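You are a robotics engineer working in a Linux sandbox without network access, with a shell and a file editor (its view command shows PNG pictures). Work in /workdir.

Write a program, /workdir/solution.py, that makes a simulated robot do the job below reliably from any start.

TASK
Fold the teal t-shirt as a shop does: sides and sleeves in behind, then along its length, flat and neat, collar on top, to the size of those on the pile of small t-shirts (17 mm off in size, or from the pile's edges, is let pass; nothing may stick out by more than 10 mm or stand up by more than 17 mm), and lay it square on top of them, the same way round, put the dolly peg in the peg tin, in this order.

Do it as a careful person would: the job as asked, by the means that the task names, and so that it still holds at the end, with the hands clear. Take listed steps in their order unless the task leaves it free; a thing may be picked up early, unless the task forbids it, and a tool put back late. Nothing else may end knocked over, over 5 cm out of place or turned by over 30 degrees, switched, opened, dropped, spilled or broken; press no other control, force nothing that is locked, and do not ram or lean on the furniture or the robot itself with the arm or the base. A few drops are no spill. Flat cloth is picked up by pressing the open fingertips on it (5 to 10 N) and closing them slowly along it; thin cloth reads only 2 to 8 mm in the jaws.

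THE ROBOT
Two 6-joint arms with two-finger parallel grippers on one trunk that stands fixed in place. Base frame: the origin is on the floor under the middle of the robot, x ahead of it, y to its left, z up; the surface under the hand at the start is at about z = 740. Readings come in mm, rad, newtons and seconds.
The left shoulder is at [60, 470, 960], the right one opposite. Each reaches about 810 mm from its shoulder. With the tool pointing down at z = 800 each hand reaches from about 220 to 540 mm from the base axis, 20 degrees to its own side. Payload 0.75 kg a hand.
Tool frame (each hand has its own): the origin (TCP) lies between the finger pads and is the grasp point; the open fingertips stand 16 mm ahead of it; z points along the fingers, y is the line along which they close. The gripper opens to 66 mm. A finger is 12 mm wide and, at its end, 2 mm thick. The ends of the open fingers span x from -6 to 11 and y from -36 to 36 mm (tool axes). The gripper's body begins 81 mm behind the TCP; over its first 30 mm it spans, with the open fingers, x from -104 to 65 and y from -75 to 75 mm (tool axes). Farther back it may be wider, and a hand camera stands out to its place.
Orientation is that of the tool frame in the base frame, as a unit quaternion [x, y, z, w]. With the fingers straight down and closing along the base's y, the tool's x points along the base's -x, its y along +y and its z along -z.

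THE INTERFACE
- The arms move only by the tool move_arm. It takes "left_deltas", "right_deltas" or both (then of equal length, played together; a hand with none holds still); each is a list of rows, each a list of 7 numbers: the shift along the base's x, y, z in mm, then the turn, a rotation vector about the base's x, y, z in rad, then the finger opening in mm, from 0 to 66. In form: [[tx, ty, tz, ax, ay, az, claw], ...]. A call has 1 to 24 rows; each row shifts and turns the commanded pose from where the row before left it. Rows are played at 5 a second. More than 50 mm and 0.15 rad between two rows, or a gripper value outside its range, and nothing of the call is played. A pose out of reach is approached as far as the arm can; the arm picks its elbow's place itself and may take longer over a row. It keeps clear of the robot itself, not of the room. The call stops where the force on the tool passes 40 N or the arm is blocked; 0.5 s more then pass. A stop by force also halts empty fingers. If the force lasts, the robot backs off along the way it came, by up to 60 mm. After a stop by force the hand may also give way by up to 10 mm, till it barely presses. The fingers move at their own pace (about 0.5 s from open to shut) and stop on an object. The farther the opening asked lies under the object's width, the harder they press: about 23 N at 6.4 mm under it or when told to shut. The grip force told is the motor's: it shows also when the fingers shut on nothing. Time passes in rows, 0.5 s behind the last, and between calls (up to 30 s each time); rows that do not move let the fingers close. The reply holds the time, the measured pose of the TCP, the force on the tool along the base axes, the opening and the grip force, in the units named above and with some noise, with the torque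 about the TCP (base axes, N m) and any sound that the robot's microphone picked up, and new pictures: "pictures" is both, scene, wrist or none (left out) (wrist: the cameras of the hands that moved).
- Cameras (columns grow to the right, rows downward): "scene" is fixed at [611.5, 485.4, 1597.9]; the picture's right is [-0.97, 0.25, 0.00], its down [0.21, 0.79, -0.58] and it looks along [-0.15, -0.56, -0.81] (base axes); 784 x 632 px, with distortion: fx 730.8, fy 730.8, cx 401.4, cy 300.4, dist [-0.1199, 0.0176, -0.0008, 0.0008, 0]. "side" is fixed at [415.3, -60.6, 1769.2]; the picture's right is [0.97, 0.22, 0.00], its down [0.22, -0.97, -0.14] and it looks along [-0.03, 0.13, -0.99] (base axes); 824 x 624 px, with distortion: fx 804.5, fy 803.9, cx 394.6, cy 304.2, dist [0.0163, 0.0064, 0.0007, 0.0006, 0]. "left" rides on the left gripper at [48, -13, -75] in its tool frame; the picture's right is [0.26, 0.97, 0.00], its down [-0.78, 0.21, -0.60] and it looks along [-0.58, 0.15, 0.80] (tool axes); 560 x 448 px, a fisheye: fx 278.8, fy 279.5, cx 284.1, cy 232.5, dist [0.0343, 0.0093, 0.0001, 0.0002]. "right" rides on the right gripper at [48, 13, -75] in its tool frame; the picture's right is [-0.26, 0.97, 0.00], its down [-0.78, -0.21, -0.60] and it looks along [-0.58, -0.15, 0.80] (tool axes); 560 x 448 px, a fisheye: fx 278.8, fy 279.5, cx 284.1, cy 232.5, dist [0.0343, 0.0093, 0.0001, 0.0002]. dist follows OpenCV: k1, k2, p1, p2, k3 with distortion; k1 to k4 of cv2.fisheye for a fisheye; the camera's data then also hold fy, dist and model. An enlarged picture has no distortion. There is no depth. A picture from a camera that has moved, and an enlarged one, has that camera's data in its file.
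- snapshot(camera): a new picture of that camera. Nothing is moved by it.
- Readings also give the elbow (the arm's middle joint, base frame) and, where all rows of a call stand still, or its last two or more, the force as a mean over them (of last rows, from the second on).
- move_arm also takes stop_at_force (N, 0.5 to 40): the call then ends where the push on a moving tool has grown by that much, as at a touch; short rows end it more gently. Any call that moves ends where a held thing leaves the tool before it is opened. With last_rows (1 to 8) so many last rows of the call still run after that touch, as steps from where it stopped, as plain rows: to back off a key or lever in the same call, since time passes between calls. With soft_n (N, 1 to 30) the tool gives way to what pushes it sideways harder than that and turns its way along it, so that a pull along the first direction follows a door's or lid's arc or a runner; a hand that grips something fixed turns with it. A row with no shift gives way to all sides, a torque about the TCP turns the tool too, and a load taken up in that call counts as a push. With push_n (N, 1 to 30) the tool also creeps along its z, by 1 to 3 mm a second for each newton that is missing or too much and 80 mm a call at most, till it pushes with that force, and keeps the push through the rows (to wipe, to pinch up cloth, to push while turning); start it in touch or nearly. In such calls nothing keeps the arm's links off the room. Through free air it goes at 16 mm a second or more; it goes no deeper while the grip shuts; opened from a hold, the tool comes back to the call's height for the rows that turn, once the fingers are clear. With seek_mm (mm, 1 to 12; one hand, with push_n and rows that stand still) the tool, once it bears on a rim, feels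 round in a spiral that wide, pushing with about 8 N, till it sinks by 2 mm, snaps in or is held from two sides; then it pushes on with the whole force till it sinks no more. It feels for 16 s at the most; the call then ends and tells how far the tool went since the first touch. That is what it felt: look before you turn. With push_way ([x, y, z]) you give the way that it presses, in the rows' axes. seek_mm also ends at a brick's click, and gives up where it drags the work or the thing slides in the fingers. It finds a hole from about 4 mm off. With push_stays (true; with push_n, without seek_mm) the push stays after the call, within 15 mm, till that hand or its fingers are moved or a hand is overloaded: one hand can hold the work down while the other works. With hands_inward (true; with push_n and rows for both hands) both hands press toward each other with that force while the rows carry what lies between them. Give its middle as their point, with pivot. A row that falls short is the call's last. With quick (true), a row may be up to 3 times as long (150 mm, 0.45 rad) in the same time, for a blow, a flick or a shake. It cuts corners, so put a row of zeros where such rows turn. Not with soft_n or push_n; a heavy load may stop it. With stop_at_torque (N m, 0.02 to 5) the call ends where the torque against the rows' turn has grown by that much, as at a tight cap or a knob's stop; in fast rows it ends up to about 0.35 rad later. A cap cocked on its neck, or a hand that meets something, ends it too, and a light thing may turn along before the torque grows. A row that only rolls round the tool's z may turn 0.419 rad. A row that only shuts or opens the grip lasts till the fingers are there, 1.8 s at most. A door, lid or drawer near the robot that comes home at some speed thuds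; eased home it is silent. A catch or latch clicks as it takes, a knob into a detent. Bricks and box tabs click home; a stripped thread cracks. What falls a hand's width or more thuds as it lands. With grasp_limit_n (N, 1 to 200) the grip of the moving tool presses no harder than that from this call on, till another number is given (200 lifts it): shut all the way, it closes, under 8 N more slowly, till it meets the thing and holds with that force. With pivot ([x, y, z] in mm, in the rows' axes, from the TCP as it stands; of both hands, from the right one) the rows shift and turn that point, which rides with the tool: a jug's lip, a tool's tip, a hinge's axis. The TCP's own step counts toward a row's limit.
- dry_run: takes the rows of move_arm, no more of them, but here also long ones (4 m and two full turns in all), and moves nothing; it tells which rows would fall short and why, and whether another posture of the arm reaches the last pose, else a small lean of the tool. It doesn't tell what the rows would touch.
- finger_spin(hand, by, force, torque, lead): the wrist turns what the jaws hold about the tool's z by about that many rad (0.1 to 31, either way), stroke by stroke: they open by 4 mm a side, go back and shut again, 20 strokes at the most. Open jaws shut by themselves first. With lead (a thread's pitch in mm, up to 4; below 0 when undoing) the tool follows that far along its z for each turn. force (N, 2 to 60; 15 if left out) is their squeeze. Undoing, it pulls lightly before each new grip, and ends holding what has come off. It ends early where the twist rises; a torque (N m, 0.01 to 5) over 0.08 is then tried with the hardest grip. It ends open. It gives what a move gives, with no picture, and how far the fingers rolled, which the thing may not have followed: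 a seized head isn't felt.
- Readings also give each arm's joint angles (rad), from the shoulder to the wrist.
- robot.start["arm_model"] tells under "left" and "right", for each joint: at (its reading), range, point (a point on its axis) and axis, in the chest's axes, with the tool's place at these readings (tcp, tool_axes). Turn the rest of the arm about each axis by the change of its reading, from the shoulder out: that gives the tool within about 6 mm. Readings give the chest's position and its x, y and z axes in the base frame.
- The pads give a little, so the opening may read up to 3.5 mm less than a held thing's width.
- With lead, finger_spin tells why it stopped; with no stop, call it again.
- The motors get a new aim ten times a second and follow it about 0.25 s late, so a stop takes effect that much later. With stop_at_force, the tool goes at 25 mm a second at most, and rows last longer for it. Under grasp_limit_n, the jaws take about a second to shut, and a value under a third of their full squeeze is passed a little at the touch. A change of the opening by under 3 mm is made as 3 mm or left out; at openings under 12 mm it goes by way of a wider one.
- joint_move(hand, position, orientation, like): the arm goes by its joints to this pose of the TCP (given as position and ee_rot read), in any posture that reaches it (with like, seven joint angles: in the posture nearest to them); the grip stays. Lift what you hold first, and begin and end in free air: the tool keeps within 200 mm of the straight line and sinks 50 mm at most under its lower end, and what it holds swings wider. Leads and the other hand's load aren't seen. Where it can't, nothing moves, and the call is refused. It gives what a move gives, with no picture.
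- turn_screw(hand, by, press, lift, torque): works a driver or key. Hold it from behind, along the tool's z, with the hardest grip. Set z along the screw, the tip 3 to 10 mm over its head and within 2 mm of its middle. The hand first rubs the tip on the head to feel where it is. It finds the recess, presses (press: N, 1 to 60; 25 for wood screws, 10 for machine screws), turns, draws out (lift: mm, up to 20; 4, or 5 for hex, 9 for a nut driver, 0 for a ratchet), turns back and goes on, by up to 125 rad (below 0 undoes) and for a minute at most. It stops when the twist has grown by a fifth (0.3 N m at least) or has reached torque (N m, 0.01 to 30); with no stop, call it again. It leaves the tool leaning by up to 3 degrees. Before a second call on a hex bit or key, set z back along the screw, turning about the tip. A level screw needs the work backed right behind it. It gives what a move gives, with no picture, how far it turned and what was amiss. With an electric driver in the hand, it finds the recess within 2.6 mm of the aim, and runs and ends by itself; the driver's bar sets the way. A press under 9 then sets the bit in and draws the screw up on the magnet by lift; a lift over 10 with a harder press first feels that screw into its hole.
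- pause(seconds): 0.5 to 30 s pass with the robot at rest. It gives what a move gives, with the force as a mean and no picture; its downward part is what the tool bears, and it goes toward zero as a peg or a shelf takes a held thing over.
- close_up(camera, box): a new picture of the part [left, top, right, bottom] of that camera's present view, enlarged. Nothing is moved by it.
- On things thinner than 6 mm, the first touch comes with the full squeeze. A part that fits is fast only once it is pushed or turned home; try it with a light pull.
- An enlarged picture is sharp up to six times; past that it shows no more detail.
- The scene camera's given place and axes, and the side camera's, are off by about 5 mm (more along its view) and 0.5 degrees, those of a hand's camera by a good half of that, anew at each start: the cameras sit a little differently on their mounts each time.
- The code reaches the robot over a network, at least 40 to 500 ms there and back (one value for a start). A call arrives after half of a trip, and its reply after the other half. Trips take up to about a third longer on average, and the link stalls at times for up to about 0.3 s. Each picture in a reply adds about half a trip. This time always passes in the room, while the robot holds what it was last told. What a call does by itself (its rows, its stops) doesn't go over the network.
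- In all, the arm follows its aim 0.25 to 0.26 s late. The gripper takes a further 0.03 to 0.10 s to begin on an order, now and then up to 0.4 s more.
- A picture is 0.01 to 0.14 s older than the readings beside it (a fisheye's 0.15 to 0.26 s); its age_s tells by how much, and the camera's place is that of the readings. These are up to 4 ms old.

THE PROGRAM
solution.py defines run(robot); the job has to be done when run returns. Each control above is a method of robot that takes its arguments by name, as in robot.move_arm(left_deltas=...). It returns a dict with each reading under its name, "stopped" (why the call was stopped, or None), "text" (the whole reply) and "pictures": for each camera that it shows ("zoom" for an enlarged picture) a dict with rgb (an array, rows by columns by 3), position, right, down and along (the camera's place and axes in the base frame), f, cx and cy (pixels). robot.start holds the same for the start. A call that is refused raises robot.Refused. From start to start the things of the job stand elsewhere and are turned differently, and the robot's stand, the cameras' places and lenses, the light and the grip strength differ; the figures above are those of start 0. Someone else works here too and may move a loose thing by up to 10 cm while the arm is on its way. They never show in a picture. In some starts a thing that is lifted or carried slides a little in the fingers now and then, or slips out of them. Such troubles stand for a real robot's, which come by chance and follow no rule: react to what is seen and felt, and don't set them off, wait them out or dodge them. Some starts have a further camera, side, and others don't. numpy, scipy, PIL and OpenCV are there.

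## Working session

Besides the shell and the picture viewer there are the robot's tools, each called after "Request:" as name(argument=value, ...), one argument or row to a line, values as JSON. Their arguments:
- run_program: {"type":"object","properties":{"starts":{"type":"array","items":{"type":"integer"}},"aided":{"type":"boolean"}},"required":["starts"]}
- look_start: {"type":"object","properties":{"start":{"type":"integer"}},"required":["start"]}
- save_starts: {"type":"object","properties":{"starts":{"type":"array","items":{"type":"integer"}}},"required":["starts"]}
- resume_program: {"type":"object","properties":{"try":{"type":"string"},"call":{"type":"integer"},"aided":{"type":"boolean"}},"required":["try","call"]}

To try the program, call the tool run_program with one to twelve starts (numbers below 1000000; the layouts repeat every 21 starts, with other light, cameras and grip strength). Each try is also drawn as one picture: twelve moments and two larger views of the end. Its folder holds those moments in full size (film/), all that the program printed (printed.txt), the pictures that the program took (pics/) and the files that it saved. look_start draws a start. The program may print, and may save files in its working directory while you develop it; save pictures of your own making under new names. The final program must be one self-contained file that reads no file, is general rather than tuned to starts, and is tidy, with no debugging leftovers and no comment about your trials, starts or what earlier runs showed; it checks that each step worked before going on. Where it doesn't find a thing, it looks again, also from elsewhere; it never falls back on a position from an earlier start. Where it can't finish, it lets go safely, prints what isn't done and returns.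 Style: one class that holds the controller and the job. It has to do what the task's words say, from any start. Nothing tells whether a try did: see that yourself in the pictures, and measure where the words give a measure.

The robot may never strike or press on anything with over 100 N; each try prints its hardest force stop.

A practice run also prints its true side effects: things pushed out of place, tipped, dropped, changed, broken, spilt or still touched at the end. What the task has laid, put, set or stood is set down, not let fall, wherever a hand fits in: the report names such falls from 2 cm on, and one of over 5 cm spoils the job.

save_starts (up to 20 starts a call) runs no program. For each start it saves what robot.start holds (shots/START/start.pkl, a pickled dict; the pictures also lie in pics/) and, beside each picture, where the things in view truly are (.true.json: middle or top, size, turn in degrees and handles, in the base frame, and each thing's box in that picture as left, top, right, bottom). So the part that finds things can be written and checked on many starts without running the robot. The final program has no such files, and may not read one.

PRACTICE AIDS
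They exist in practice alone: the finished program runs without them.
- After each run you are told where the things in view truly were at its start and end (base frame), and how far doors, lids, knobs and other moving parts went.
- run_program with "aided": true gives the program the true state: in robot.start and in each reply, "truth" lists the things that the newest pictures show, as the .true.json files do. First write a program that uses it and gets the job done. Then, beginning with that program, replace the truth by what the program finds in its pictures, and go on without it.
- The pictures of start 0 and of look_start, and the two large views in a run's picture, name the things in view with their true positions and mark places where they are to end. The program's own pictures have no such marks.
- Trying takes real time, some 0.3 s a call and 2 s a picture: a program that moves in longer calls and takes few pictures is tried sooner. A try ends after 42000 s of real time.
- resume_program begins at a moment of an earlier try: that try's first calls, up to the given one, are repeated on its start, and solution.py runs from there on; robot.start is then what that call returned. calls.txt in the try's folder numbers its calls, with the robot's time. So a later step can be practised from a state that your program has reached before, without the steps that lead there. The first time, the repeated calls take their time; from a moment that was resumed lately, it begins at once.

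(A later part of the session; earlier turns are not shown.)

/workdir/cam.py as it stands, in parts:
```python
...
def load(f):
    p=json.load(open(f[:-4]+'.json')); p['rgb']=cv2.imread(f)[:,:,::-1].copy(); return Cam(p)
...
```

```bash
cd /workdir && cat dev.py && cat runs/013_start0/solution.py && cat solution.py && cat tools/ed.py tools/off.py tools/maps.py
```

```text
import sys,os,re,time,pickle,traceback; sys.path.insert(0,'/workdir')
from core import *
import core
np.set_printoptions(precision=1,suppress=True,linewidth=200)
def say(*a):
    with open('out.txt','a') as f: print(*a,file=f)
START=int(re.search(r"start(\d+)",os.getcwd()+'start0').group(1))
class Spy:
    def __init__(s,robot):
        s.r=robot; s.start=robot.start; s.Refused=robot.Refused; s.log=[]; s.n=0; s.truth={}; s.F=None; s.note(robot.start,'start',{},0)
    def note(s,r,name,kw,dt):
        for t in r.get('truth',[]) or []: s.truth[t['name']]={**s.truth.get(t['name'],{}),**t}
        e={k:v for k,v in r.items() if k!='pictures'}; e['call']=(name,kw); e['n']=s.n; e['dt']=dt; e['pics']={}
        if s.F: e['errors']=s.F.errors; e['arms']={h:Bag(**vars(a)) for h,a in s.F.arms.items()}
        for c,p in r.get('pictures',{}).items():
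            e['pics'][c]={k:v for k,v in p.items() if k!='rgb'}; e['pics'][c]['file']=f'p{s.n:03d}_{c}.jpg'
            cv2.imwrite(e['pics'][c]['file'],p['rgb'][:,:,::-1],[cv2.IMWRITE_JPEG_QUALITY,97,cv2.IMWRITE_JPEG_SAMPLING_FACTOR,cv2.IMWRITE_JPEG_SAMPLING_FACTOR_444])
        s.log.append(pickle.loads(pickle.dumps(e)))
    def save(s): pickle.dump(s.log,open('log.pkl','wb'))
    def __getattr__(s,name):
        def call(**kw):
            t=time.time(); r=getattr(s.r,name)(**kw); s.n+=1; s.note(r,name,kw,time.time()-t)
            if name=='move_arm':
                F=s.F; F.reply=r; who=[f.name for f in traceback.extract_stack() if 'core' in f.filename or 'solution' in f.filename][-3:-1]
                o=f"#{s.n} {'/'.join(who)} t={r['time_s']} real={time.time()-t:.0f}"
                for h in HANDS:
                    if h+'_deltas' in kw: o+=f" {h[0]}:{F.tip(h).round()} t{F.arms[h].pose[4]:.1f} e={(F.tip(h)-F.arms[h].pose[:3]).round()} Fz={r[h+'_wrist_force'][2]:.0f} g={r[h+'_finger_gap']}"
                say(o)
                x=[l[:230] for l in r['text'].split('\n') if not l.startswith(('left_','right_','chest','time','left joints','right joints','stops so'))]
                if any(x): say('    !!',x)
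            return r
        return call
def launch(robot,cls,job):
    spy=Spy(robot); F=cls(spy); spy.F=F; F.spy=spy
    try: job(F)
    except Exception: say(traceback.format_exc()); print(traceback.format_exc()[-300:])
    finally: spy.save()
def state(F): return {k:v for k,v in vars(F).items() if k not in('robot','spy','reply','cloth')}
def shirt(F,tag):
    t=F.spy.truth.get('teal t-shirt',{})
    say('== ',tag,f"n={F.spy.n} area={F.cloth.area:.0f} hid={F.cloth.hidden:.2f} duck={len(F.cloth.duck)}",t.get('own_corners'),t.get('neck'),t.get('lies_open'),t.get('top_z'))
    num=0;den=1e-12
    for v in F.cloth.views:
        w=from_above(v,v.free,TABLE+4)*sharpness(v)**2*(6 if v.name=='side' else 1); num=num+w[...,None]*from_above(v,v.rgb/F.white[v.name]*220,TABLE+4); den=den+w
    c=Bag(**vars(F.cloth)); c.views=None; c.depth=None; c.top=np.uint8(np.clip(num/den[...,None],0,255)); c.tag=tag; c.truth=t; c.n=F.spy.n; c.bench=F.bench
    pickle.dump(c,open(f'm{F.spy.n:03d}.pkl','wb'))
import sys; sys.path.insert(0,'/workdir')
from dev import *
STARTS=[0,1,2,3,4,5,6,7,8,9,11,12]
v=STARTS.index(START) if START in STARTS else 0
class X(ShirtFolder):
    DEPTH=(10,14,18)[v%3]; OPENING=(30,36,42)[v%3]; STROKE=(0,30)[v//3%2]; LOW=(6,12)[v//6]; PARTING=26; LAY_STEP=(45,30)[v%2]; SLACK=4; ARCH=.8; BITE=(34,42)[v%2]
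    def peek(s): s.robot.snapshot(camera='scene')
def job(F):
    F.survey(); say('things',F.things)
    x0=next(x for x in range(275,400,5) if sample(F.room,np.array([[x,150.],[x,-150]])).min()>18); F.bench=vec(x0,0,0); say('bench',F.bench)
    for n in('tin','peg'): F.clear_away(n); say('cleared',n,F.things)
    for k in range(6):
        c=F.look_at_shirt(); shirt(F,'spread'); fit=shirt_fit(c)[0]; say('fit',fit)
        if fit.score>620 and c.area>100000 and len(c.duck)<30 and abs(wrap(fit.at[2]))<.4: break
        if not F.spread_once(c): F.put_down()
    else: return
    at=F.frame(c,fit.at); say('frame',at)
    if not F.pull_sleeves(c,at): F.put_down()
    c=F.look_at_shirt(); shirt(F,'sleeves'); at=F.frame(c,at); say('frame',at)
    for i,h in enumerate(HANDS):
        if not F.fold_side(c,at,h,i): F.put_down()
        c=F.look_at_shirt(); shirt(F,'side')
    at=F.frame(c,at); say('frame',at)
    if not F.fold_hem(c,at): F.put_down()
    pile=F.pile_place(); say('pile',pile)
    c=F.look_at_shirt(); shirt(F,'hem')
    if not F.put_on_pile(c,at,pile): F.put_down()
    vs=[F.look_at('right',vec(*pile[:2],820),300,a) for a in(0,.8)]; F.cloth=cloth_map([x for x in vs if x],PILE_TOP+15); shirt(F,'pile')
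    F.put_tin_back(); F.put_peg_in_tin(); F.travel({}); print('done')
def run(robot): launch(robot,X,job)
import sys; sys.path.insert(0,'/workdir')
from dev import *
STARTS=[9,10,11,12,13,14,15,16,17,18,19,20]
v=STARTS.index(START) if START in STARTS else 0
def slabs(F):
    return [(t['centre'][:2],t['yaw']+90) for n in('orange','grey','yellow') for t in [F.spy.truth.get(f'folded {n} t-shirt')] if t]
def push(F,side,bend,length,axle,offset=0,opening=66):
    at=F.pile_place(); d=at[2]+side*np.pi/2; a=(112,93)[side%2]
    def pose(t,back=0):
        P=at[:2]+axle*way(d)+length*t*np.sinc(bend*t/2/np.pi)*way(d+bend*t/2); h=d+bend*t
        return vec(*(P-(axle+a+back)*way(h)+offset*left_of(way(h))),F.arms['right'].floor+4,h,.35,0)
    ps=[pose(0,28)]+[pose(t) for t in np.linspace(0,1,13)]
    o=outward('right',ps[6]); k=wrap(ps[6][3]-o)+o-ps[6][3]
    for p in ps: p[3]+=k
    say('PUSH',side,bend,length,axle,offset,opening,'at',at,np.degrees(at[2]),slabs(F),[int(reachable('right',p)) for p in ps])
    if not all(reachable('right',p) for p in ps): return
    F.travel({'right':ps[0]+raised(30)},opening); F.move({'right':[ps[0],ps[1]]},step=15)
    for i in range(2,14,3):
        F.move({'right':ps[i:i+3]},step=20,pictures='wrist'); p=F.actual('right',ps[i+2])
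        say('   hand',p[:2],round(np.degrees(p[3])),'F',F.reply['right_wrist_force'],slabs(F))
    p=pose(1,20); p[3]+=k; F.move({'right':[p,p+raised(90)]})
def job(F):
    F.survey(); say('things',F.things); c=Bag(**vars(F.cloth)); c.views=None
    pickle.dump(Bag(room=F.room,things=F.things,cloth=c,errors=F.errors),open('survey.pkl','wb'))
    push(F,0,0,60,0,(50,75)[v%2],0)
    push(F,2,-.5,(70,110,150)[v%3],(60,120)[v//6])
    push(F,0,.9,(120,180,260)[v%3],(60,120,180,20)[v//3])
    push(F,1,-.6,(80,120,170)[v%3],(60,120)[v//6])
    at=F.pile_place(); say('END',at,np.degrees(at[2]),slabs(F))
def run(robot): launch(robot,ShirtFolder,job)
def sub(f,a,b):
    s=open(f).read(); assert a in s,(f,a[:80]); open(f,'w').write(s.replace(a,b))
def between(f,a,b,new):
    s=open(f).read(); i=s.index(a); j=s.index(b,i) if b else len(s); open(f,'w').write(s[:i]+new+s[j:])
G='/workdir/src/a_geometry.py'; V='/workdir/src/b_vision.py'; S='/workdir/src/b_wshirt.py'; C='/workdir/src/c_control.py'; D='/workdir/src/d_things.py'; E='/workdir/src/e_cloth.py'; F='/workdir/src/f_fold.py'
import sys; sys.path.insert(0,'/workdir'); sys.path.insert(0,'/workdir/tools')
import build
from core import *
import pickle, glob, time
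from mont import mont
np.set_printoptions(precision=1,suppress=True,linewidth=200)
def replay(run,cls=ShirtFolder):
    """yields (folder, entry, name, picture)"""
    log=pickle.load(open(run+'/log.pkl','rb')); F=cls(Bag(start=log[0])); F.truth={}; F.log=log
    for e in log:
        if 'left_position' in e: F.reply=e
        for t in e.get('truth',[]) or []: F.truth[t['name']]={**F.truth.get(t['name'],{}),**t}
        for n,p in e['pics'].items():
            p=dict(p); p['rgb']=cv2.imread(run+'/'+p['file'])[:,:,::-1].copy(); yield F,e,n,p
def disp(top,box=None):
    "grid image -> x up, y left"
    if box: (c0,r0),(c1,r1)=np.int32(cells([[box[0],box[2]],[box[1],box[3]]])); top=top[r0:r1,c0:c1]
    return np.ascontiguousarray(np.uint8(np.clip(top[::-1,::-1],0,255)))
from off import *
# maps.py out cols width runs...
out,cols,w=sys.argv[1],int(sys.argv[2]),int(sys.argv[3]); ims=[]
lo,hi=(int(os.environ.get(k,d)) for k,d in(('LO',0),('HI',99))) if (os:=__import__('os')) else 0
for r in sys.argv[4:]:
    row=[]
    for f in sorted(glob.glob(r+'/m[0-9]*.pkl'))[lo:hi]:
        c=pickle.load(open(f,'rb')); im=c.top[:,:,::-1].copy()
        if os.environ.get('OUT'): cv2.polylines(im,[np.int32(cells(c.outline))],True,(0,0,255),1)
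        y=c.centre[1] if abs(c.centre[1])>120 else 0; y=np.clip(y,-650,300)
        im=disp(im,(210,810,y-300,y+300)); im=cv2.resize(im,(w,w),interpolation=cv2.INTER_CUBIC)
        cv2.putText(im,f"{r.split('start')[-1]}:{c.n} {c.tag} {c.area/1000:.0f}k z{c.truth.get('top_z',740)-740:.0f}",(3,14),0,.45,(0,0,200),1); row.append(im)
    ims+=row+[np.zeros((w,w,3),np.uint8)]*(-len(row)%cols)
cv2.imwrite(out,mont(ims,cols,w))
```

View /workdir/start0/pics/000_scene.png

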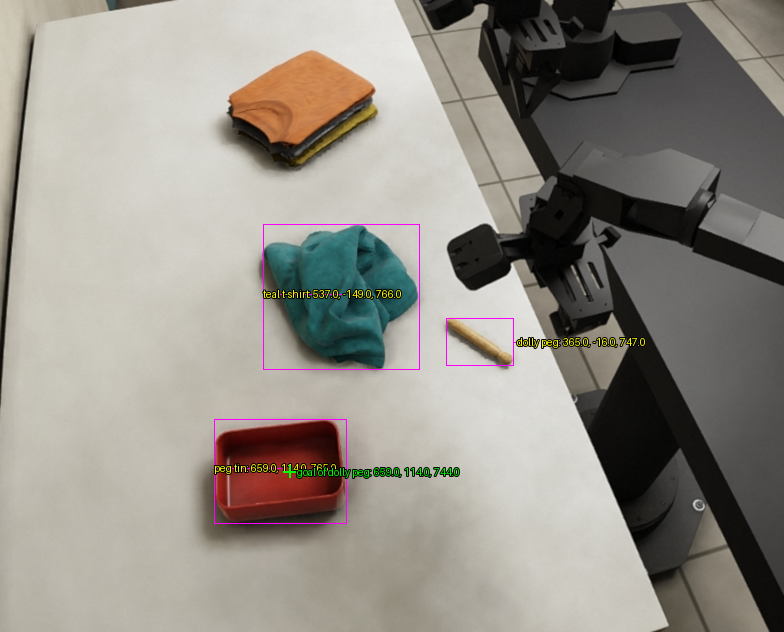

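```bash
cd /workdir && ls runs | tr '\n' ' ' | cut -c1-1500; echo; for r in runs/013_start*; do echo -n "$r $(ls $r/m[0-9]*.pkl | wc -l); "; done; rm -f a.png b.png; python tools/maps.py a.png 7 270 runs/013_start{0,1,2,3,4,5} ; python tools/maps.py b.png 7 270 runs/013_start{6,7,8,9,11,12}
```

```text
003_start1 004_start0 005_start0 005_start10 005_start6 005_start7 006_start0 006_start1 006_start11 006_start12 006_start13 006_start14 006_start2 006_start3 006_start4 006_start5 006_start8 006_start9 007_start12 007_start21 007_start27 007_start28 007_start33 007_start49 007_start54 007_start6 007_start7 008_start0 008_start12 008_start21 008_start27 008_start28 008_start33 008_start48 008_start49 008_start54 008_start6 008_start7 008_start8 009_start33 010_start54 011_start0 011_start1 011_start2 011_start3 011_start4 011_start5 012_start0 012_start1 012_start13 012_start2 012_start3 012_start5 013_start0 013_start1 013_start11 013_start12 013_start2 013_start3 013_start4 013_start5 013_start6 013_start7 013_start8 013_start9 014_start10 014_start11 014_start12 014_start13 014_start14 014_start15 014_start16 014_start17 014_start18 014_start19 014_start20 014_start9 

runs/013_start0 6; runs/013_start1 5; runs/013_start11 6; runs/013_start12 6; runs/013_start2 0; runs/013_start3 6; runs/013_start4 9; runs/013_start5 6; runs/013_start6 6; runs/013_start7 10; runs/013_start8 6; runs/013_start9 6; ls: cannot access 'runs/013_start2/m[0-9]*.pkl': No such file or directory
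```

View /workdir/a.png

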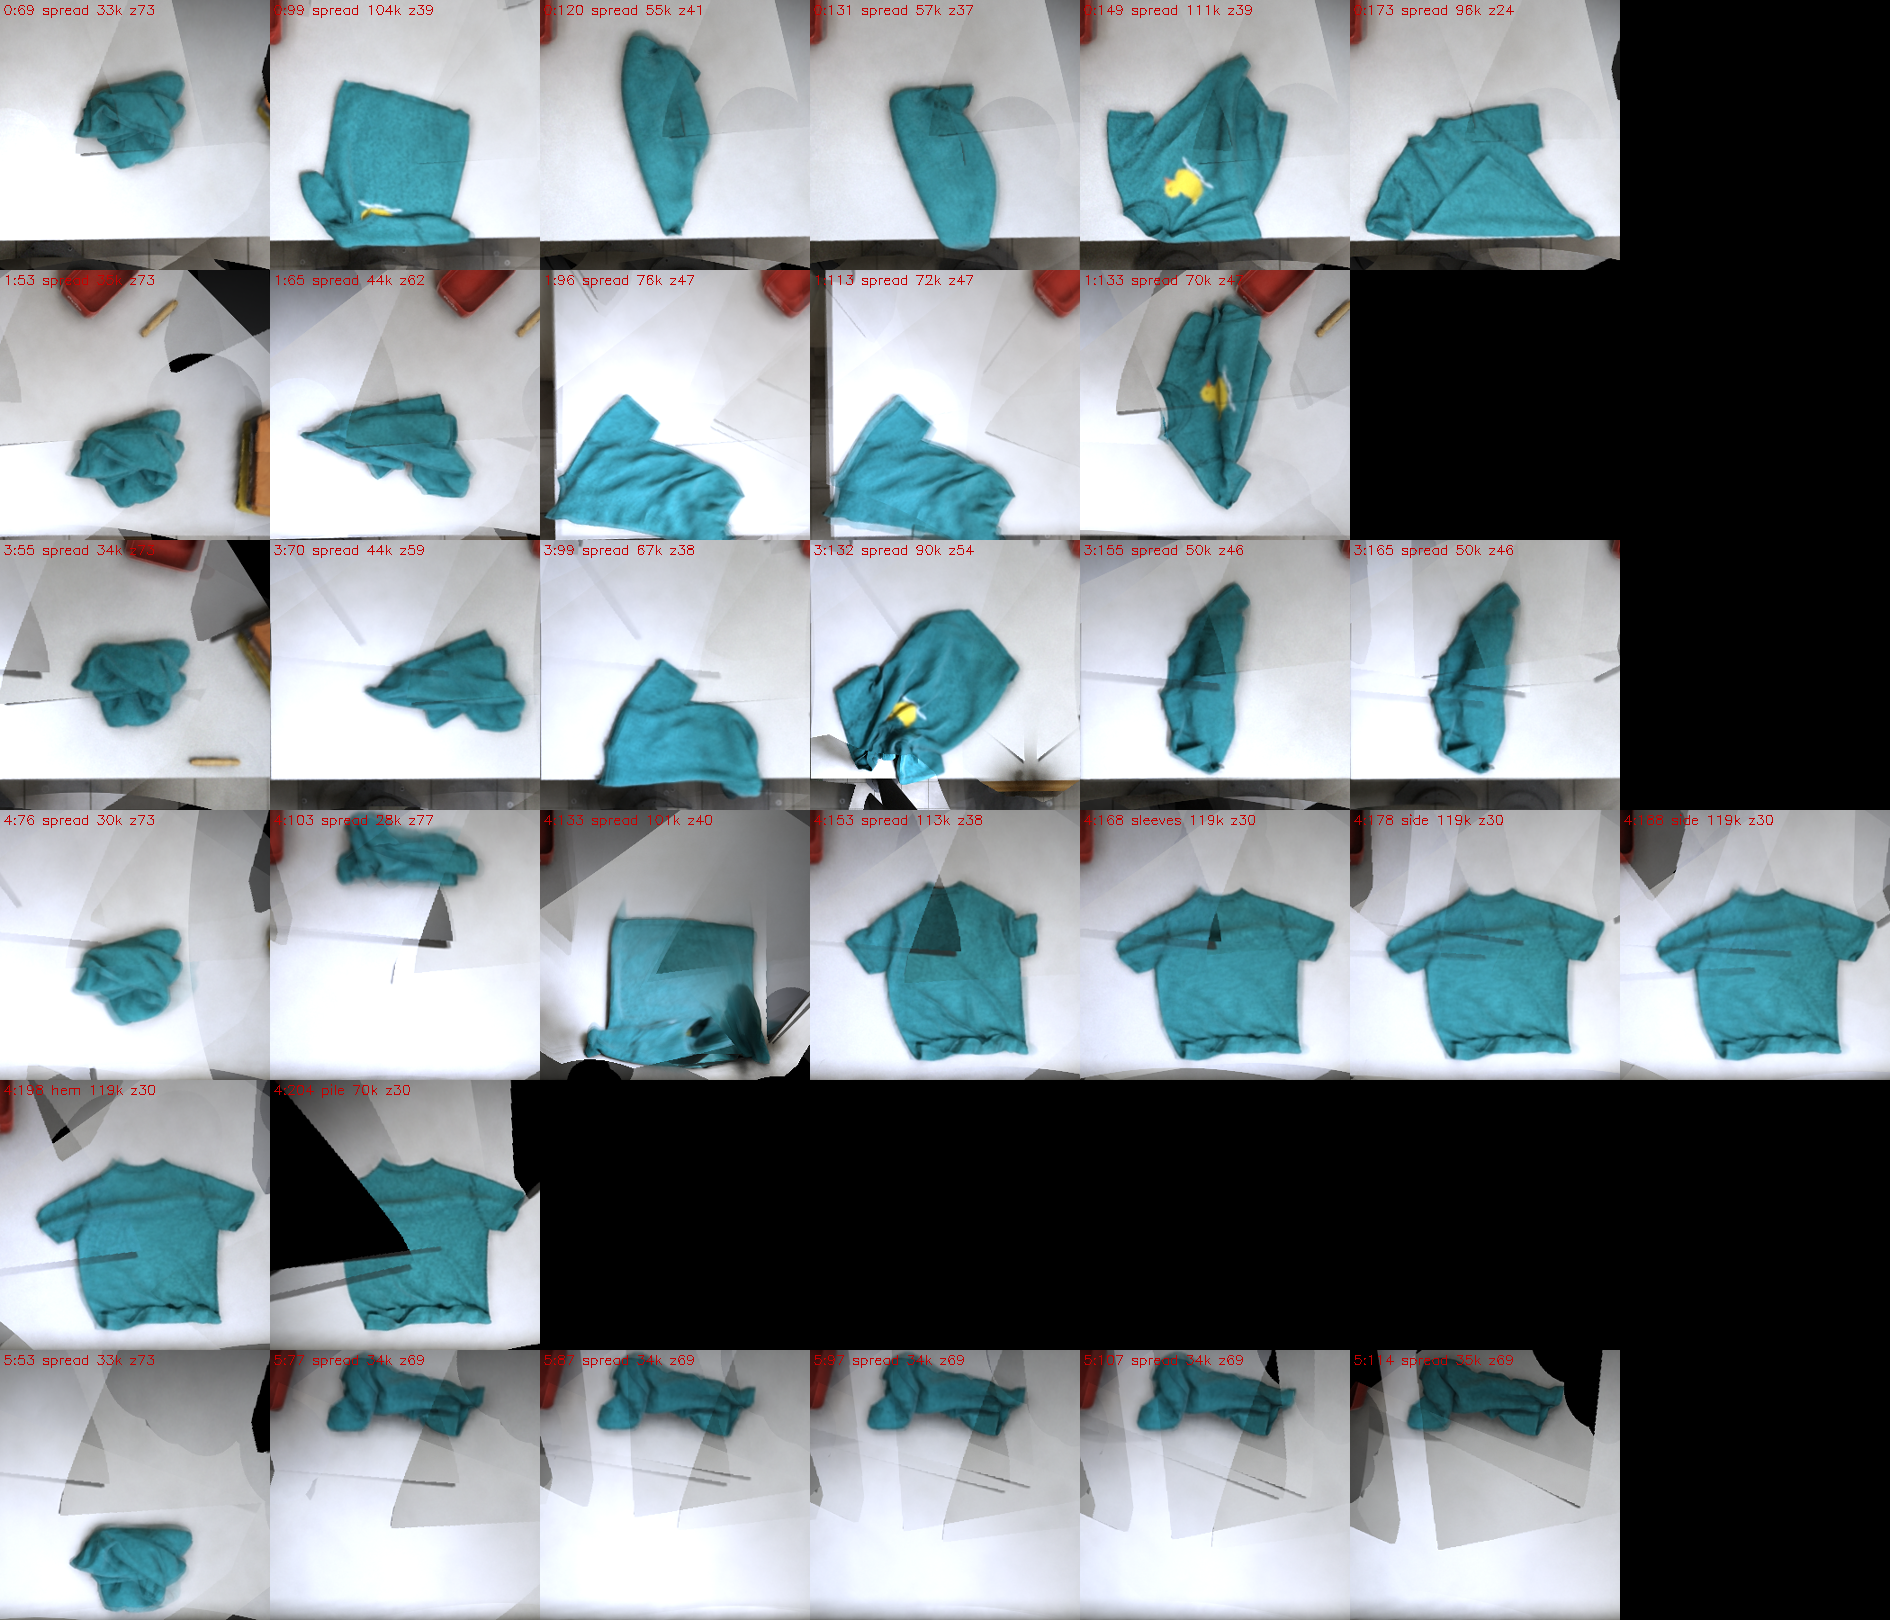

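View /workdir/b.png

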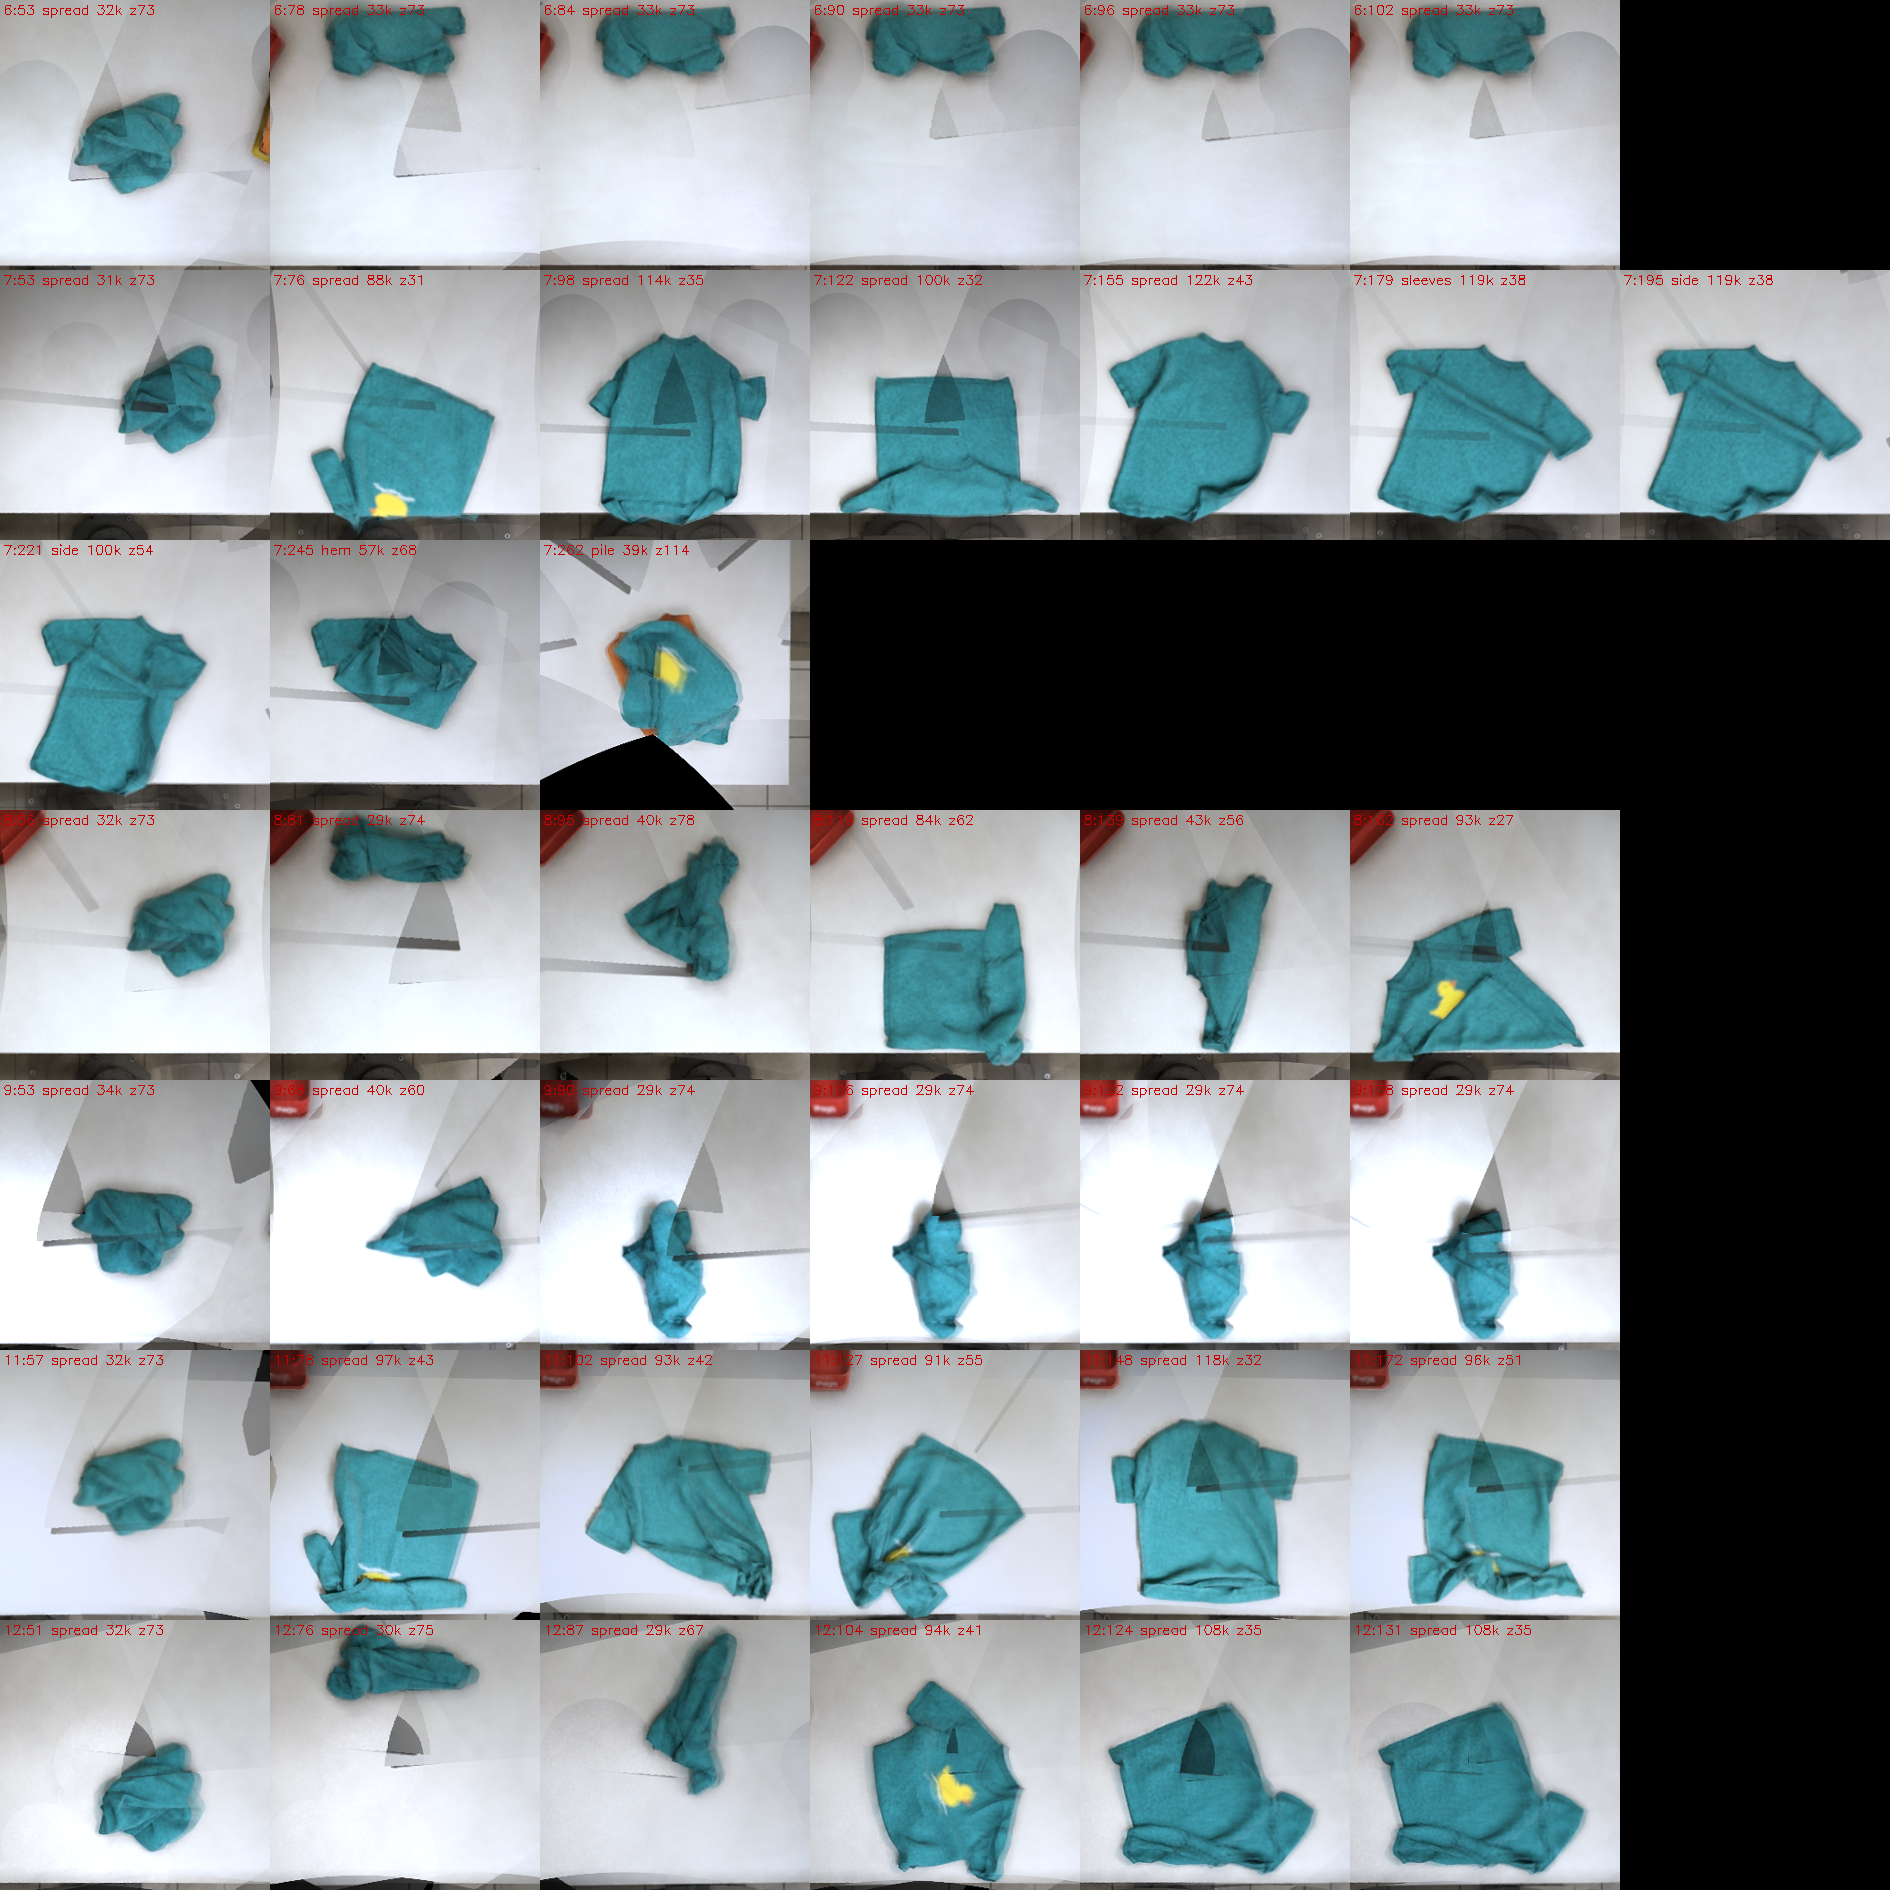

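```bash
cd /workdir && cat runs/013_start*/out.txt runs/014_start*/out.txt | grep '!!' | sed 's/[0-9.-]\+/N/g' | sort | uniq -c | sort -rn | cut -c1-330 | head -24; python - <<'E'
import pickle
l=pickle.load(open('/workdir/runs/013_start7/log.pkl','rb'))
print({k for e in l for k in e})
print(set(str(e.get('stopped')) for e in l))
print([ (j['range']) for j in l[0]['arm_model']['right']['joints']] if 'joints' in l[0]['arm_model']['right'] else l[0]['arm_model']['right'])
E
```

```text
     62     !! ['left hand out of reach, approached as far as the arm can: row N (row N: joint N at its end (N is at the shoulder); short by N mm and N rad)']
     33     !! ['right hand out of reach, approached as far as the arm can: row N (row N: joint N at its end (N is at the shoulder); short by N mm and N rad)']
     29     !! ["left hand out of reach, approached as far as the arm can: row N (row N: the arm would meet the robot's body; short by N mm and N rad)"]
     12     !! ["right hand out of reach, approached as far as the arm can: row N (row N: the arm would meet the robot's body; short by N mm and N rad)"]
     11     !! ['left hand out of reach, approached as far as the arm can: row N (row N: joint N at its end (N is at the shoulder); short by N mm and N rad)', 'right hand out of reach, approached as far as the arm can: row N (row N: joint N at its end (N is at the shoulder); short by N mm and N rad)']
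      7     !! ['stopped in row N (left hand): the force on the tool passed its limit at N N (the readings are from after the stop); the commanded pose is now the measured one']
      5     !! ['stopped in row N (right hand): the force on the tool passed its limit at N N (the readings are from after the stop); the commanded pose is now the measured one']
      3     !! ['stopped in row N (left hand): the held thing left the tool; the commanded pose is now the measured one']
      2     !! ['stopped in row N (right hand): the held thing left the tool; the commanded pose is now the measured one']
      2     !! ['left hand out of reach, approached as far as the arm can: row N (row N: joint N, N at its end (N is at the shoulder); short by N mm and N rad)']
      2     !! ['left hand out of reach, approached as far as the arm can: row N (row N: joint N, N at its end (N is at the shoulder); short by N mm and N rad)', 'stopped in row N (left hand): the force on the tool passed its limit at N N (the readings are from after the stop); the commanded pose is now the measured one']
      1     !! ['left hand out of reach, approached as far as the arm can: row N (row N: the arm is stretched; short by N mm and N rad)']
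      1     !! ["right hand out of reach, approached as far as the arm can: row N (row N: the arm would meet the robot's body; short by N mm and N rad)", "stopped in row N (right hand): the force on the tool passed its limit at N N (the readings are from after the stop) (hand on the robot's body); the commanded pose is now the m
      1     !! ["left hand out of reach, approached as far as the arm can: row N (row N: the arm can't take that pose from this posture; short by N mm and N rad)", "right hand out of reach, approached as far as the arm can: row N (row N: the arm can't take that pose from this posture; short by N mm and N rad)"]
{'left_elbow', 'chest axes', "left joints allow a turn about the tool's z of", 'left_ee_rot', 'right_joint angles', 'right_wrist_force', 'right_ft_torque', "right joints allow a turn about the tool's z of", 'arm_model', 'n', 'time_s', 'arms', 'call', 'left_ft_torque', 'errors', 'left_mean force', 'right_finger_gap', 'right hand out of reach, approached as far as the arm can', 'pics', 'right_elbow', 'left_position', 'text', 'right_position', 'right_ee_rot', 'stopped', 'chest position', 'right_mean force', 'taken', 'truth', 'left_joint angles', 'left_finger_gap', 'right_gripper_force', 'left_gripper_force', 'left_wrist_force', 'dt'}
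{'None'}
{'at': [1.05889, 0.3269, 0.0, 1.08333, -0.00017, 1.74376, 1.05715], 'range': [[-3.05433, 3.05433], [-1.81514, 1.22173], [0.0, 0.0], [0.03491, 3.10669], [-3.05433, 3.05433], [-1.8326, 2.19911], [-3.05433, 3.05433]], 'point': [[60.0, -470.0, -48.0], [60.0, -470.0, 0.0], [60.0, -470.0, 0.0], [134.8, -336.8, 265.0], [231.5, -164.7, 297.0], [279.9, -78.6, 312.9], [279.2, -79.8, 208.2]], 'axis': [[0.0, 0.0, 1.0], [-0.8719, 0.4898, 0.0], [0.0, 0.0, 0.0], [-0.8719, 0.4898, 0.0], [0.4835, 0.8606, 0.1599], [-0.8718, 0.4898, -0.0001], [-0.0059, -0.0108, -0.9999]], 'slides': [False, False, False, False, False, False, False], 'tcp': [278.7, -80.8, 113.2], 'tool_axes': [[-1.0, -0.0009, 0.0051], [-0.001, 0.9999, -0.0108], [-0.0051, -0.0108, -0.9999]]}
```

```bash
cd /workdir && grep -v '^==' runs/013_start7/out.txt | sed -n '18,75p' | cut -c1-190
```

```text
#33 carry/travel t=63.4 real=2 l:[597. 250. 814.] t0.0 e=[ 1.  0. -1.] Fz=3 g=35.9
#34 bring/carry t=65.6 real=2 l:[596. 250. 768.] t0.0 e=[-0.  1. -2.] Fz=3 g=2.3
#35 bring/carry t=67.8 real=2 l:[570. 446. 780.] t0.0 e=[-2. -1. -4.] Fz=-6 g=2.3
#36 carry/let_go t=69.0 real=2 l:[570. 448. 769.] t0.0 e=[-3.  0. -1.] Fz=7 g=2.7
#37 carry/let_go t=71.0 real=1 l:[572. 448. 835.] t0.0 e=[-0.  0.  0.] Fz=-4 g=15.6
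#38 look_from/travel t=73.0 real=1 l:[538. 403. 996.] t0.1 e=[ 1. -0.  2.] Fz=-5 g=65.5
cleared tin {'tin': array([558.5, 404.5,   2.9]), 'peg': array([337.2, 139.1,   1. ]), 'pile': array([ 498.2, -619.4,    3.6])}
#40 look_from/travel t=76.5 real=2 l:[329. 149. 856.] t0.1 e=[-1.  1. -1.] Fz=4 g=65.5
#42 carry/travel t=80.4 real=2 l:[335. 140. 790.] t0.0 e=[-2.  2.  1.] Fz=3 g=35.5
#43 bring/carry t=82.6 real=2 l:[335. 139. 743.] t0.0 e=[-1.  1. -1.] Fz=4 g=13.7
#44 bring/carry t=85.3 real=3 l:[381. 399. 759.] t0.0 e=[ 1. -1.  1.] Fz=-6 g=13.7
#45 carry/let_go t=86.5 real=1 l:[380. 401. 745.] t0.0 e=[0. 1. 1.] Fz=7 g=13.7
#46 carry/let_go t=88.3 real=2 l:[380. 403. 810.] t0.0 e=[0. 3. 1.] Fz=-6 g=26.9
#47 look_from/travel t=91.9 real=2 l:[369. 403. 857.] t0.1 e=[-1.  0.  1.] Fz=4 g=65.9
cleared peg {'tin': array([558.5, 404.5,   2.9]), 'peg': array([382.4, 401.2,   1.6]), 'pile': array([ 498.2, -619.4,    3.6])}
#49 look_from/travel t=96.5 real=3 l:[ 341.  100. 1088.] t0.0 e=[-29.  39. -72.] Fz=4 g=65.9 r:[ 370. -239. 1160.] t0.0 e=[-0.  1. -0.] Fz=-5 g=65.9
fit namespace(at=array([ 555.4, -390.3,    1.9]), score=np.float64(298.9969482421875))
#54 pinch/travel t=103.3 real=6 l:[473.  12. 790.] t0.3 e=[2. 2. 4.] Fz=3 g=35.9 r:[ 616. -151.  784.] t0.4 e=[-1. -1. -2.] Fz=2 g=35.9
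#57 lay/pinch t=105.9 real=37 l:[465.  14. 744.] t0.3 e=[-1.  2.  2.] Fz=3 g=55.8 r:[ 631. -151.  747.] t0.4 e=[2. 1. 5.] Fz=4 g=56.2
#58 lay/pinch t=107.0 real=20 l:[465.  14. 742.] t0.3 e=[-0.  1.  8.] Fz=9 g=55.8 r:[ 635. -148.  746.] t0.4 e=[ 6.  3. 11.] Fz=8 g=55.8
#59 lay/pinch t=109.6 real=55 l:[472.  18. 742.] t0.3 e=[7. 6. 7.] Fz=10 g=3.5 r:[ 636. -145.  747.] t0.4 e=[ 6.  7. 11.] Fz=7 g=3.5
#60 lay/lead t=113.6 real=96 l:[ 620.  115. 1185.] t1.2 e=[ 0. -1.  3.] Fz=-5 g=3.5 r:[ 619. -115. 1189.] t1.3 e=[-1.  1.  2.] Fz=-2 g=3.5
#61 lay/lead t=114.7 real=25 l:[ 619.  123. 1185.] t1.1 e=[-1. -3.  3.] Fz=-8 g=3.5 r:[ 619. -123. 1189.] t1.3 e=[-1.  3.  2.] Fz=-5 g=3.5
#62 lay/lead t=116.0 real=26 l:[ 618.  131. 1183.] t1.2 e=[-2. -7.  2.] Fz=-9 g=3.5 r:[ 617. -130. 1184.] t1.3 e=[-3.  7. -2.] Fz=7 g=3.5
#63 lay/lead t=117.1 real=28 l:[ 615.  137. 1187.] t1.1 e=[ -5. -12.   5.] Fz=-4 g=3.5 r:[ 615. -136. 1185.] t1.2 e=[-5. 13. -2.] Fz=-8 g=3.5
#64 lay/lead t=118.1 real=20 l:[ 613.  141. 1182.] t1.1 e=[ -7. -18.   0.] Fz=7 g=3.5 r:[ 614. -142. 1183.] t1.2 e=[-6. 17. -4.] Fz=7 g=3.5
#65 lay/lead t=120.3 real=48 l:[ 743.  134. 1181.] t1.6 e=[ -7. -18.  -0.] Fz=1 g=3.5 r:[ 744. -134. 1185.] t1.7 e=[-6. 18. -2.] Fz=2 g=3.5
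#67 lay/lead t=126.4 real=138 l:[290. 149. 761.] t0.3 e=[-0. -4.  7.] Fz=4 g=3.5 r:[ 290. -149.  761.] t0.4 e=[0. 4. 2.] Fz=4 g=3.5
#68 lay/release t=133.8 real=125 l:[288. 151. 810.] t0.3 e=[-2. -2.  6.] Fz=-6 g=26.5 r:[ 288. -151.  810.] t0.4 e=[-2.  1.  2.] Fz=-5 g=26.5
#69 look_from/travel t=138.4 real=26 l:[ 342.  100. 1092.] t0.0 e=[-28.  37. -68.] Fz=4 g=65.9 r:[ 372. -236. 1160.] t0.0 e=[ 2.  1. -0.] Fz=-10 g=65.9
#74 look_from/travel t=145.9 real=4 l:[ 379.  183. 1160.] t0.1 e=[ 1. -2. 10.] Fz=11 g=65.9 r:[ 380. -184. 1150.] t0.1 e=[ 2.  1. -0.] Fz=-8 g=65.9
fit namespace(at=array([542.9, -69.3,   2.7]), score=np.float64(666.3912353515625))
#77 pinch/travel t=151.8 real=3 l:[587.  61. 791.] t0.6 e=[2. 1. 7.] Fz=3 g=35.9 r:[ 481. -172.  788.] t0.1 e=[-1. -2. -1.] Fz=3 g=35.9
#80 lay/pinch t=154.3 real=5 l:[588.  61. 748.] t0.6 e=[3. 1. 8.] Fz=4 g=35.9 r:[ 485. -175.  745.] t0.1 e=[ 0. -1.  1.] Fz=6 g=35.9
#81 lay/pinch t=155.3 real=8 l:[590.  60. 747.] t0.6 e=[ 5. -0. 14.] Fz=5 g=36.3 r:[ 485. -175.  745.] t0.1 e=[ 1. -1.  4.] Fz=10 g=35.9
#82 lay/pinch t=156.3 real=7 l:[592.  58. 746.] t0.6 e=[ 6. -2. 20.] Fz=10 g=36.3
#83 lay/pinch t=158.8 real=21 l:[592.  56. 747.] t0.6 e=[ 6. -4. 21.] Fz=10 g=2.7 r:[ 485. -172.  745.] t0.1 e=[1. 2. 4.] Fz=9 g=3.9
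#84 lay/lead t=162.6 real=38 l:[ 621.  126. 1196.] t1.0 e=[ 1. -0. 12.] Fz=-4 g=2.7 r:[ 620. -127. 1188.] t1.0 e=[-0. -1.  4.] Fz=-3 g=3.9
#85 lay/lead t=163.6 real=8 l:[ 621.  134. 1192.] t1.0 e=[ 1. -3.  7.] Fz=9 g=2.7 r:[ 620. -136. 1185.] t1.0 e=[ 0.  1. -0.] Fz=9 g=3.9
#86 lay/lead t=165.0 real=13 l:[ 619.  141. 1192.] t0.9 e=[-1. -7.  7.] Fz=-10 g=2.7 r:[ 619. -142. 1183.] t1.0 e=[-1.  6. -1.] Fz=-10 g=3.9
#87 lay/lead t=166.1 real=11 l:[ 616.  146. 1191.] t0.9 e=[ -4. -13.   7.] Fz=-11 g=2.7 r:[ 617. -149. 1183.] t1.0 e=[-3. 10. -2.] Fz=8 g=3.9
#88 lay/lead t=167.2 real=14 l:[ 614.  151. 1191.] t0.9 e=[ -6. -19.   6.] Fz=8 g=2.7 r:[ 614. -155. 1182.] t1.0 e=[-6. 15. -3.] Fz=8 g=3.9
#89 lay/lead t=169.5 real=33 l:[ 746.  148. 1193.] t1.6 e=[ -4. -15.   8.] Fz=1 g=2.3 r:[ 747. -150. 1182.] t1.6 e=[-3. 13. -3.] Fz=1 g=3.9
#91 lay/lead t=173.4 real=49 l:[ 555.  152. 1022.] t0.3 e=[265. -11. 265.] Fz=2 g=2.3 r:[ 556. -153. 1013.] t0.1 e=[266.  10. 257.] Fz=1 g=3.9
#92 lay/lead t=176.8 real=54 l:[291. 154. 769.] t0.3 e=[ 1. -9. 12.] Fz=2 g=2.3 r:[ 292. -156.  760.] t0.1 e=[2. 7. 4.] Fz=3 g=3.5
#93 lay/release t=179.6 real=38 l:[289. 161. 815.] t0.3 e=[-1. -2.  8.] Fz=-6 g=25.4 r:[ 290. -161.  809.] t0.1 e=[-0.  2.  2.] Fz=-5 g=25.7
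#94 look_from/travel t=182.8 real=10 l:[ 364.  154. 1132.] t0.0 e=[ -6.   4. -28.] Fz=-10 g=65.5 r:[ 366. -155. 1122.] t0.0 e=[ -4.  -5. -38.] Fz=-10 g=65.5
fit namespace(at=array([239. ,  10.1,   6.2]), score=np.float64(538.0034790039062))
#99 pinch/travel t=189.4 real=3 l:[517. 173. 795.] t0.1 e=[1. 1. 9.] Fz=4 g=35.5 r:[ 558. -184.  789.] t0.1 e=[-2. -1.  2.] Fz=3 g=35.9
#102 lay/pinch t=192.0 real=8 l:[515. 176. 751.] t0.1 e=[1. 3. 8.] Fz=3 g=35.5 r:[ 558. -185.  745.] t0.1 e=[-4. -1.  2.] Fz=5 g=35.9
#103 lay/pinch t=193.0 real=15 l:[514. 176. 745.] t0.1 e=[0. 3. 8.] Fz=4 g=35.5 r:[ 559. -184.  745.] t0.1 e=[-3. -0.  7.] Fz=10 g=35.9
#104 lay/pinch t=194.0 real=19 l:[515. 175. 743.] t0.1 e=[ 1.  3. 11.] Fz=8 g=35.5
#105 lay/pinch t=195.0 real=19 l:[515. 175. 743.] t0.1 e=[ 1.  2. 14.] Fz=8 g=35.5
#106 lay/pinch t=200.8 real=108 l:[517. 172. 743.] t0.1 e=[ 3. -1. 14.] Fz=11 g=2.3 r:[ 560. -182.  745.] t0.1 e=[-2.  2.  7.] Fz=10 g=4.7
#107 lay/lead t=204.8 real=65 l:[ 619.  178. 1199.] t0.9 e=[-1. -0. 16.] Fz=-4 g=2.3 r:[ 620. -179. 1195.] t0.9 e=[ 0. -0. 10.] Fz=3 g=4.3
#108 lay/lead t=206.1 real=17 l:[ 620.  187. 1192.] t0.9 e=[-0. -2.  9.] Fz=-10 g=2.3 r:[ 621. -190. 1188.] t0.9 e=[ 1. -0.  2.] Fz=-9 g=4.3
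#109 lay/lead t=207.3 real=16 l:[ 620.  200. 1196.] t0.9 e=[ 0. -1. 13.] Fz=-3 g=2.3 r:[ 618. -199. 1192.] t0.9 e=[-2.  2.  7.] Fz=1 g=4.3
#110 lay/lead t=208.3 real=12 l:[ 621.  209. 1193.] t0.9 e=[ 1. -2. 10.] Fz=9 g=2.3 r:[ 620. -211. 1188.] t0.9 e=[-0.  1.  3.] Fz=9 g=4.3
```

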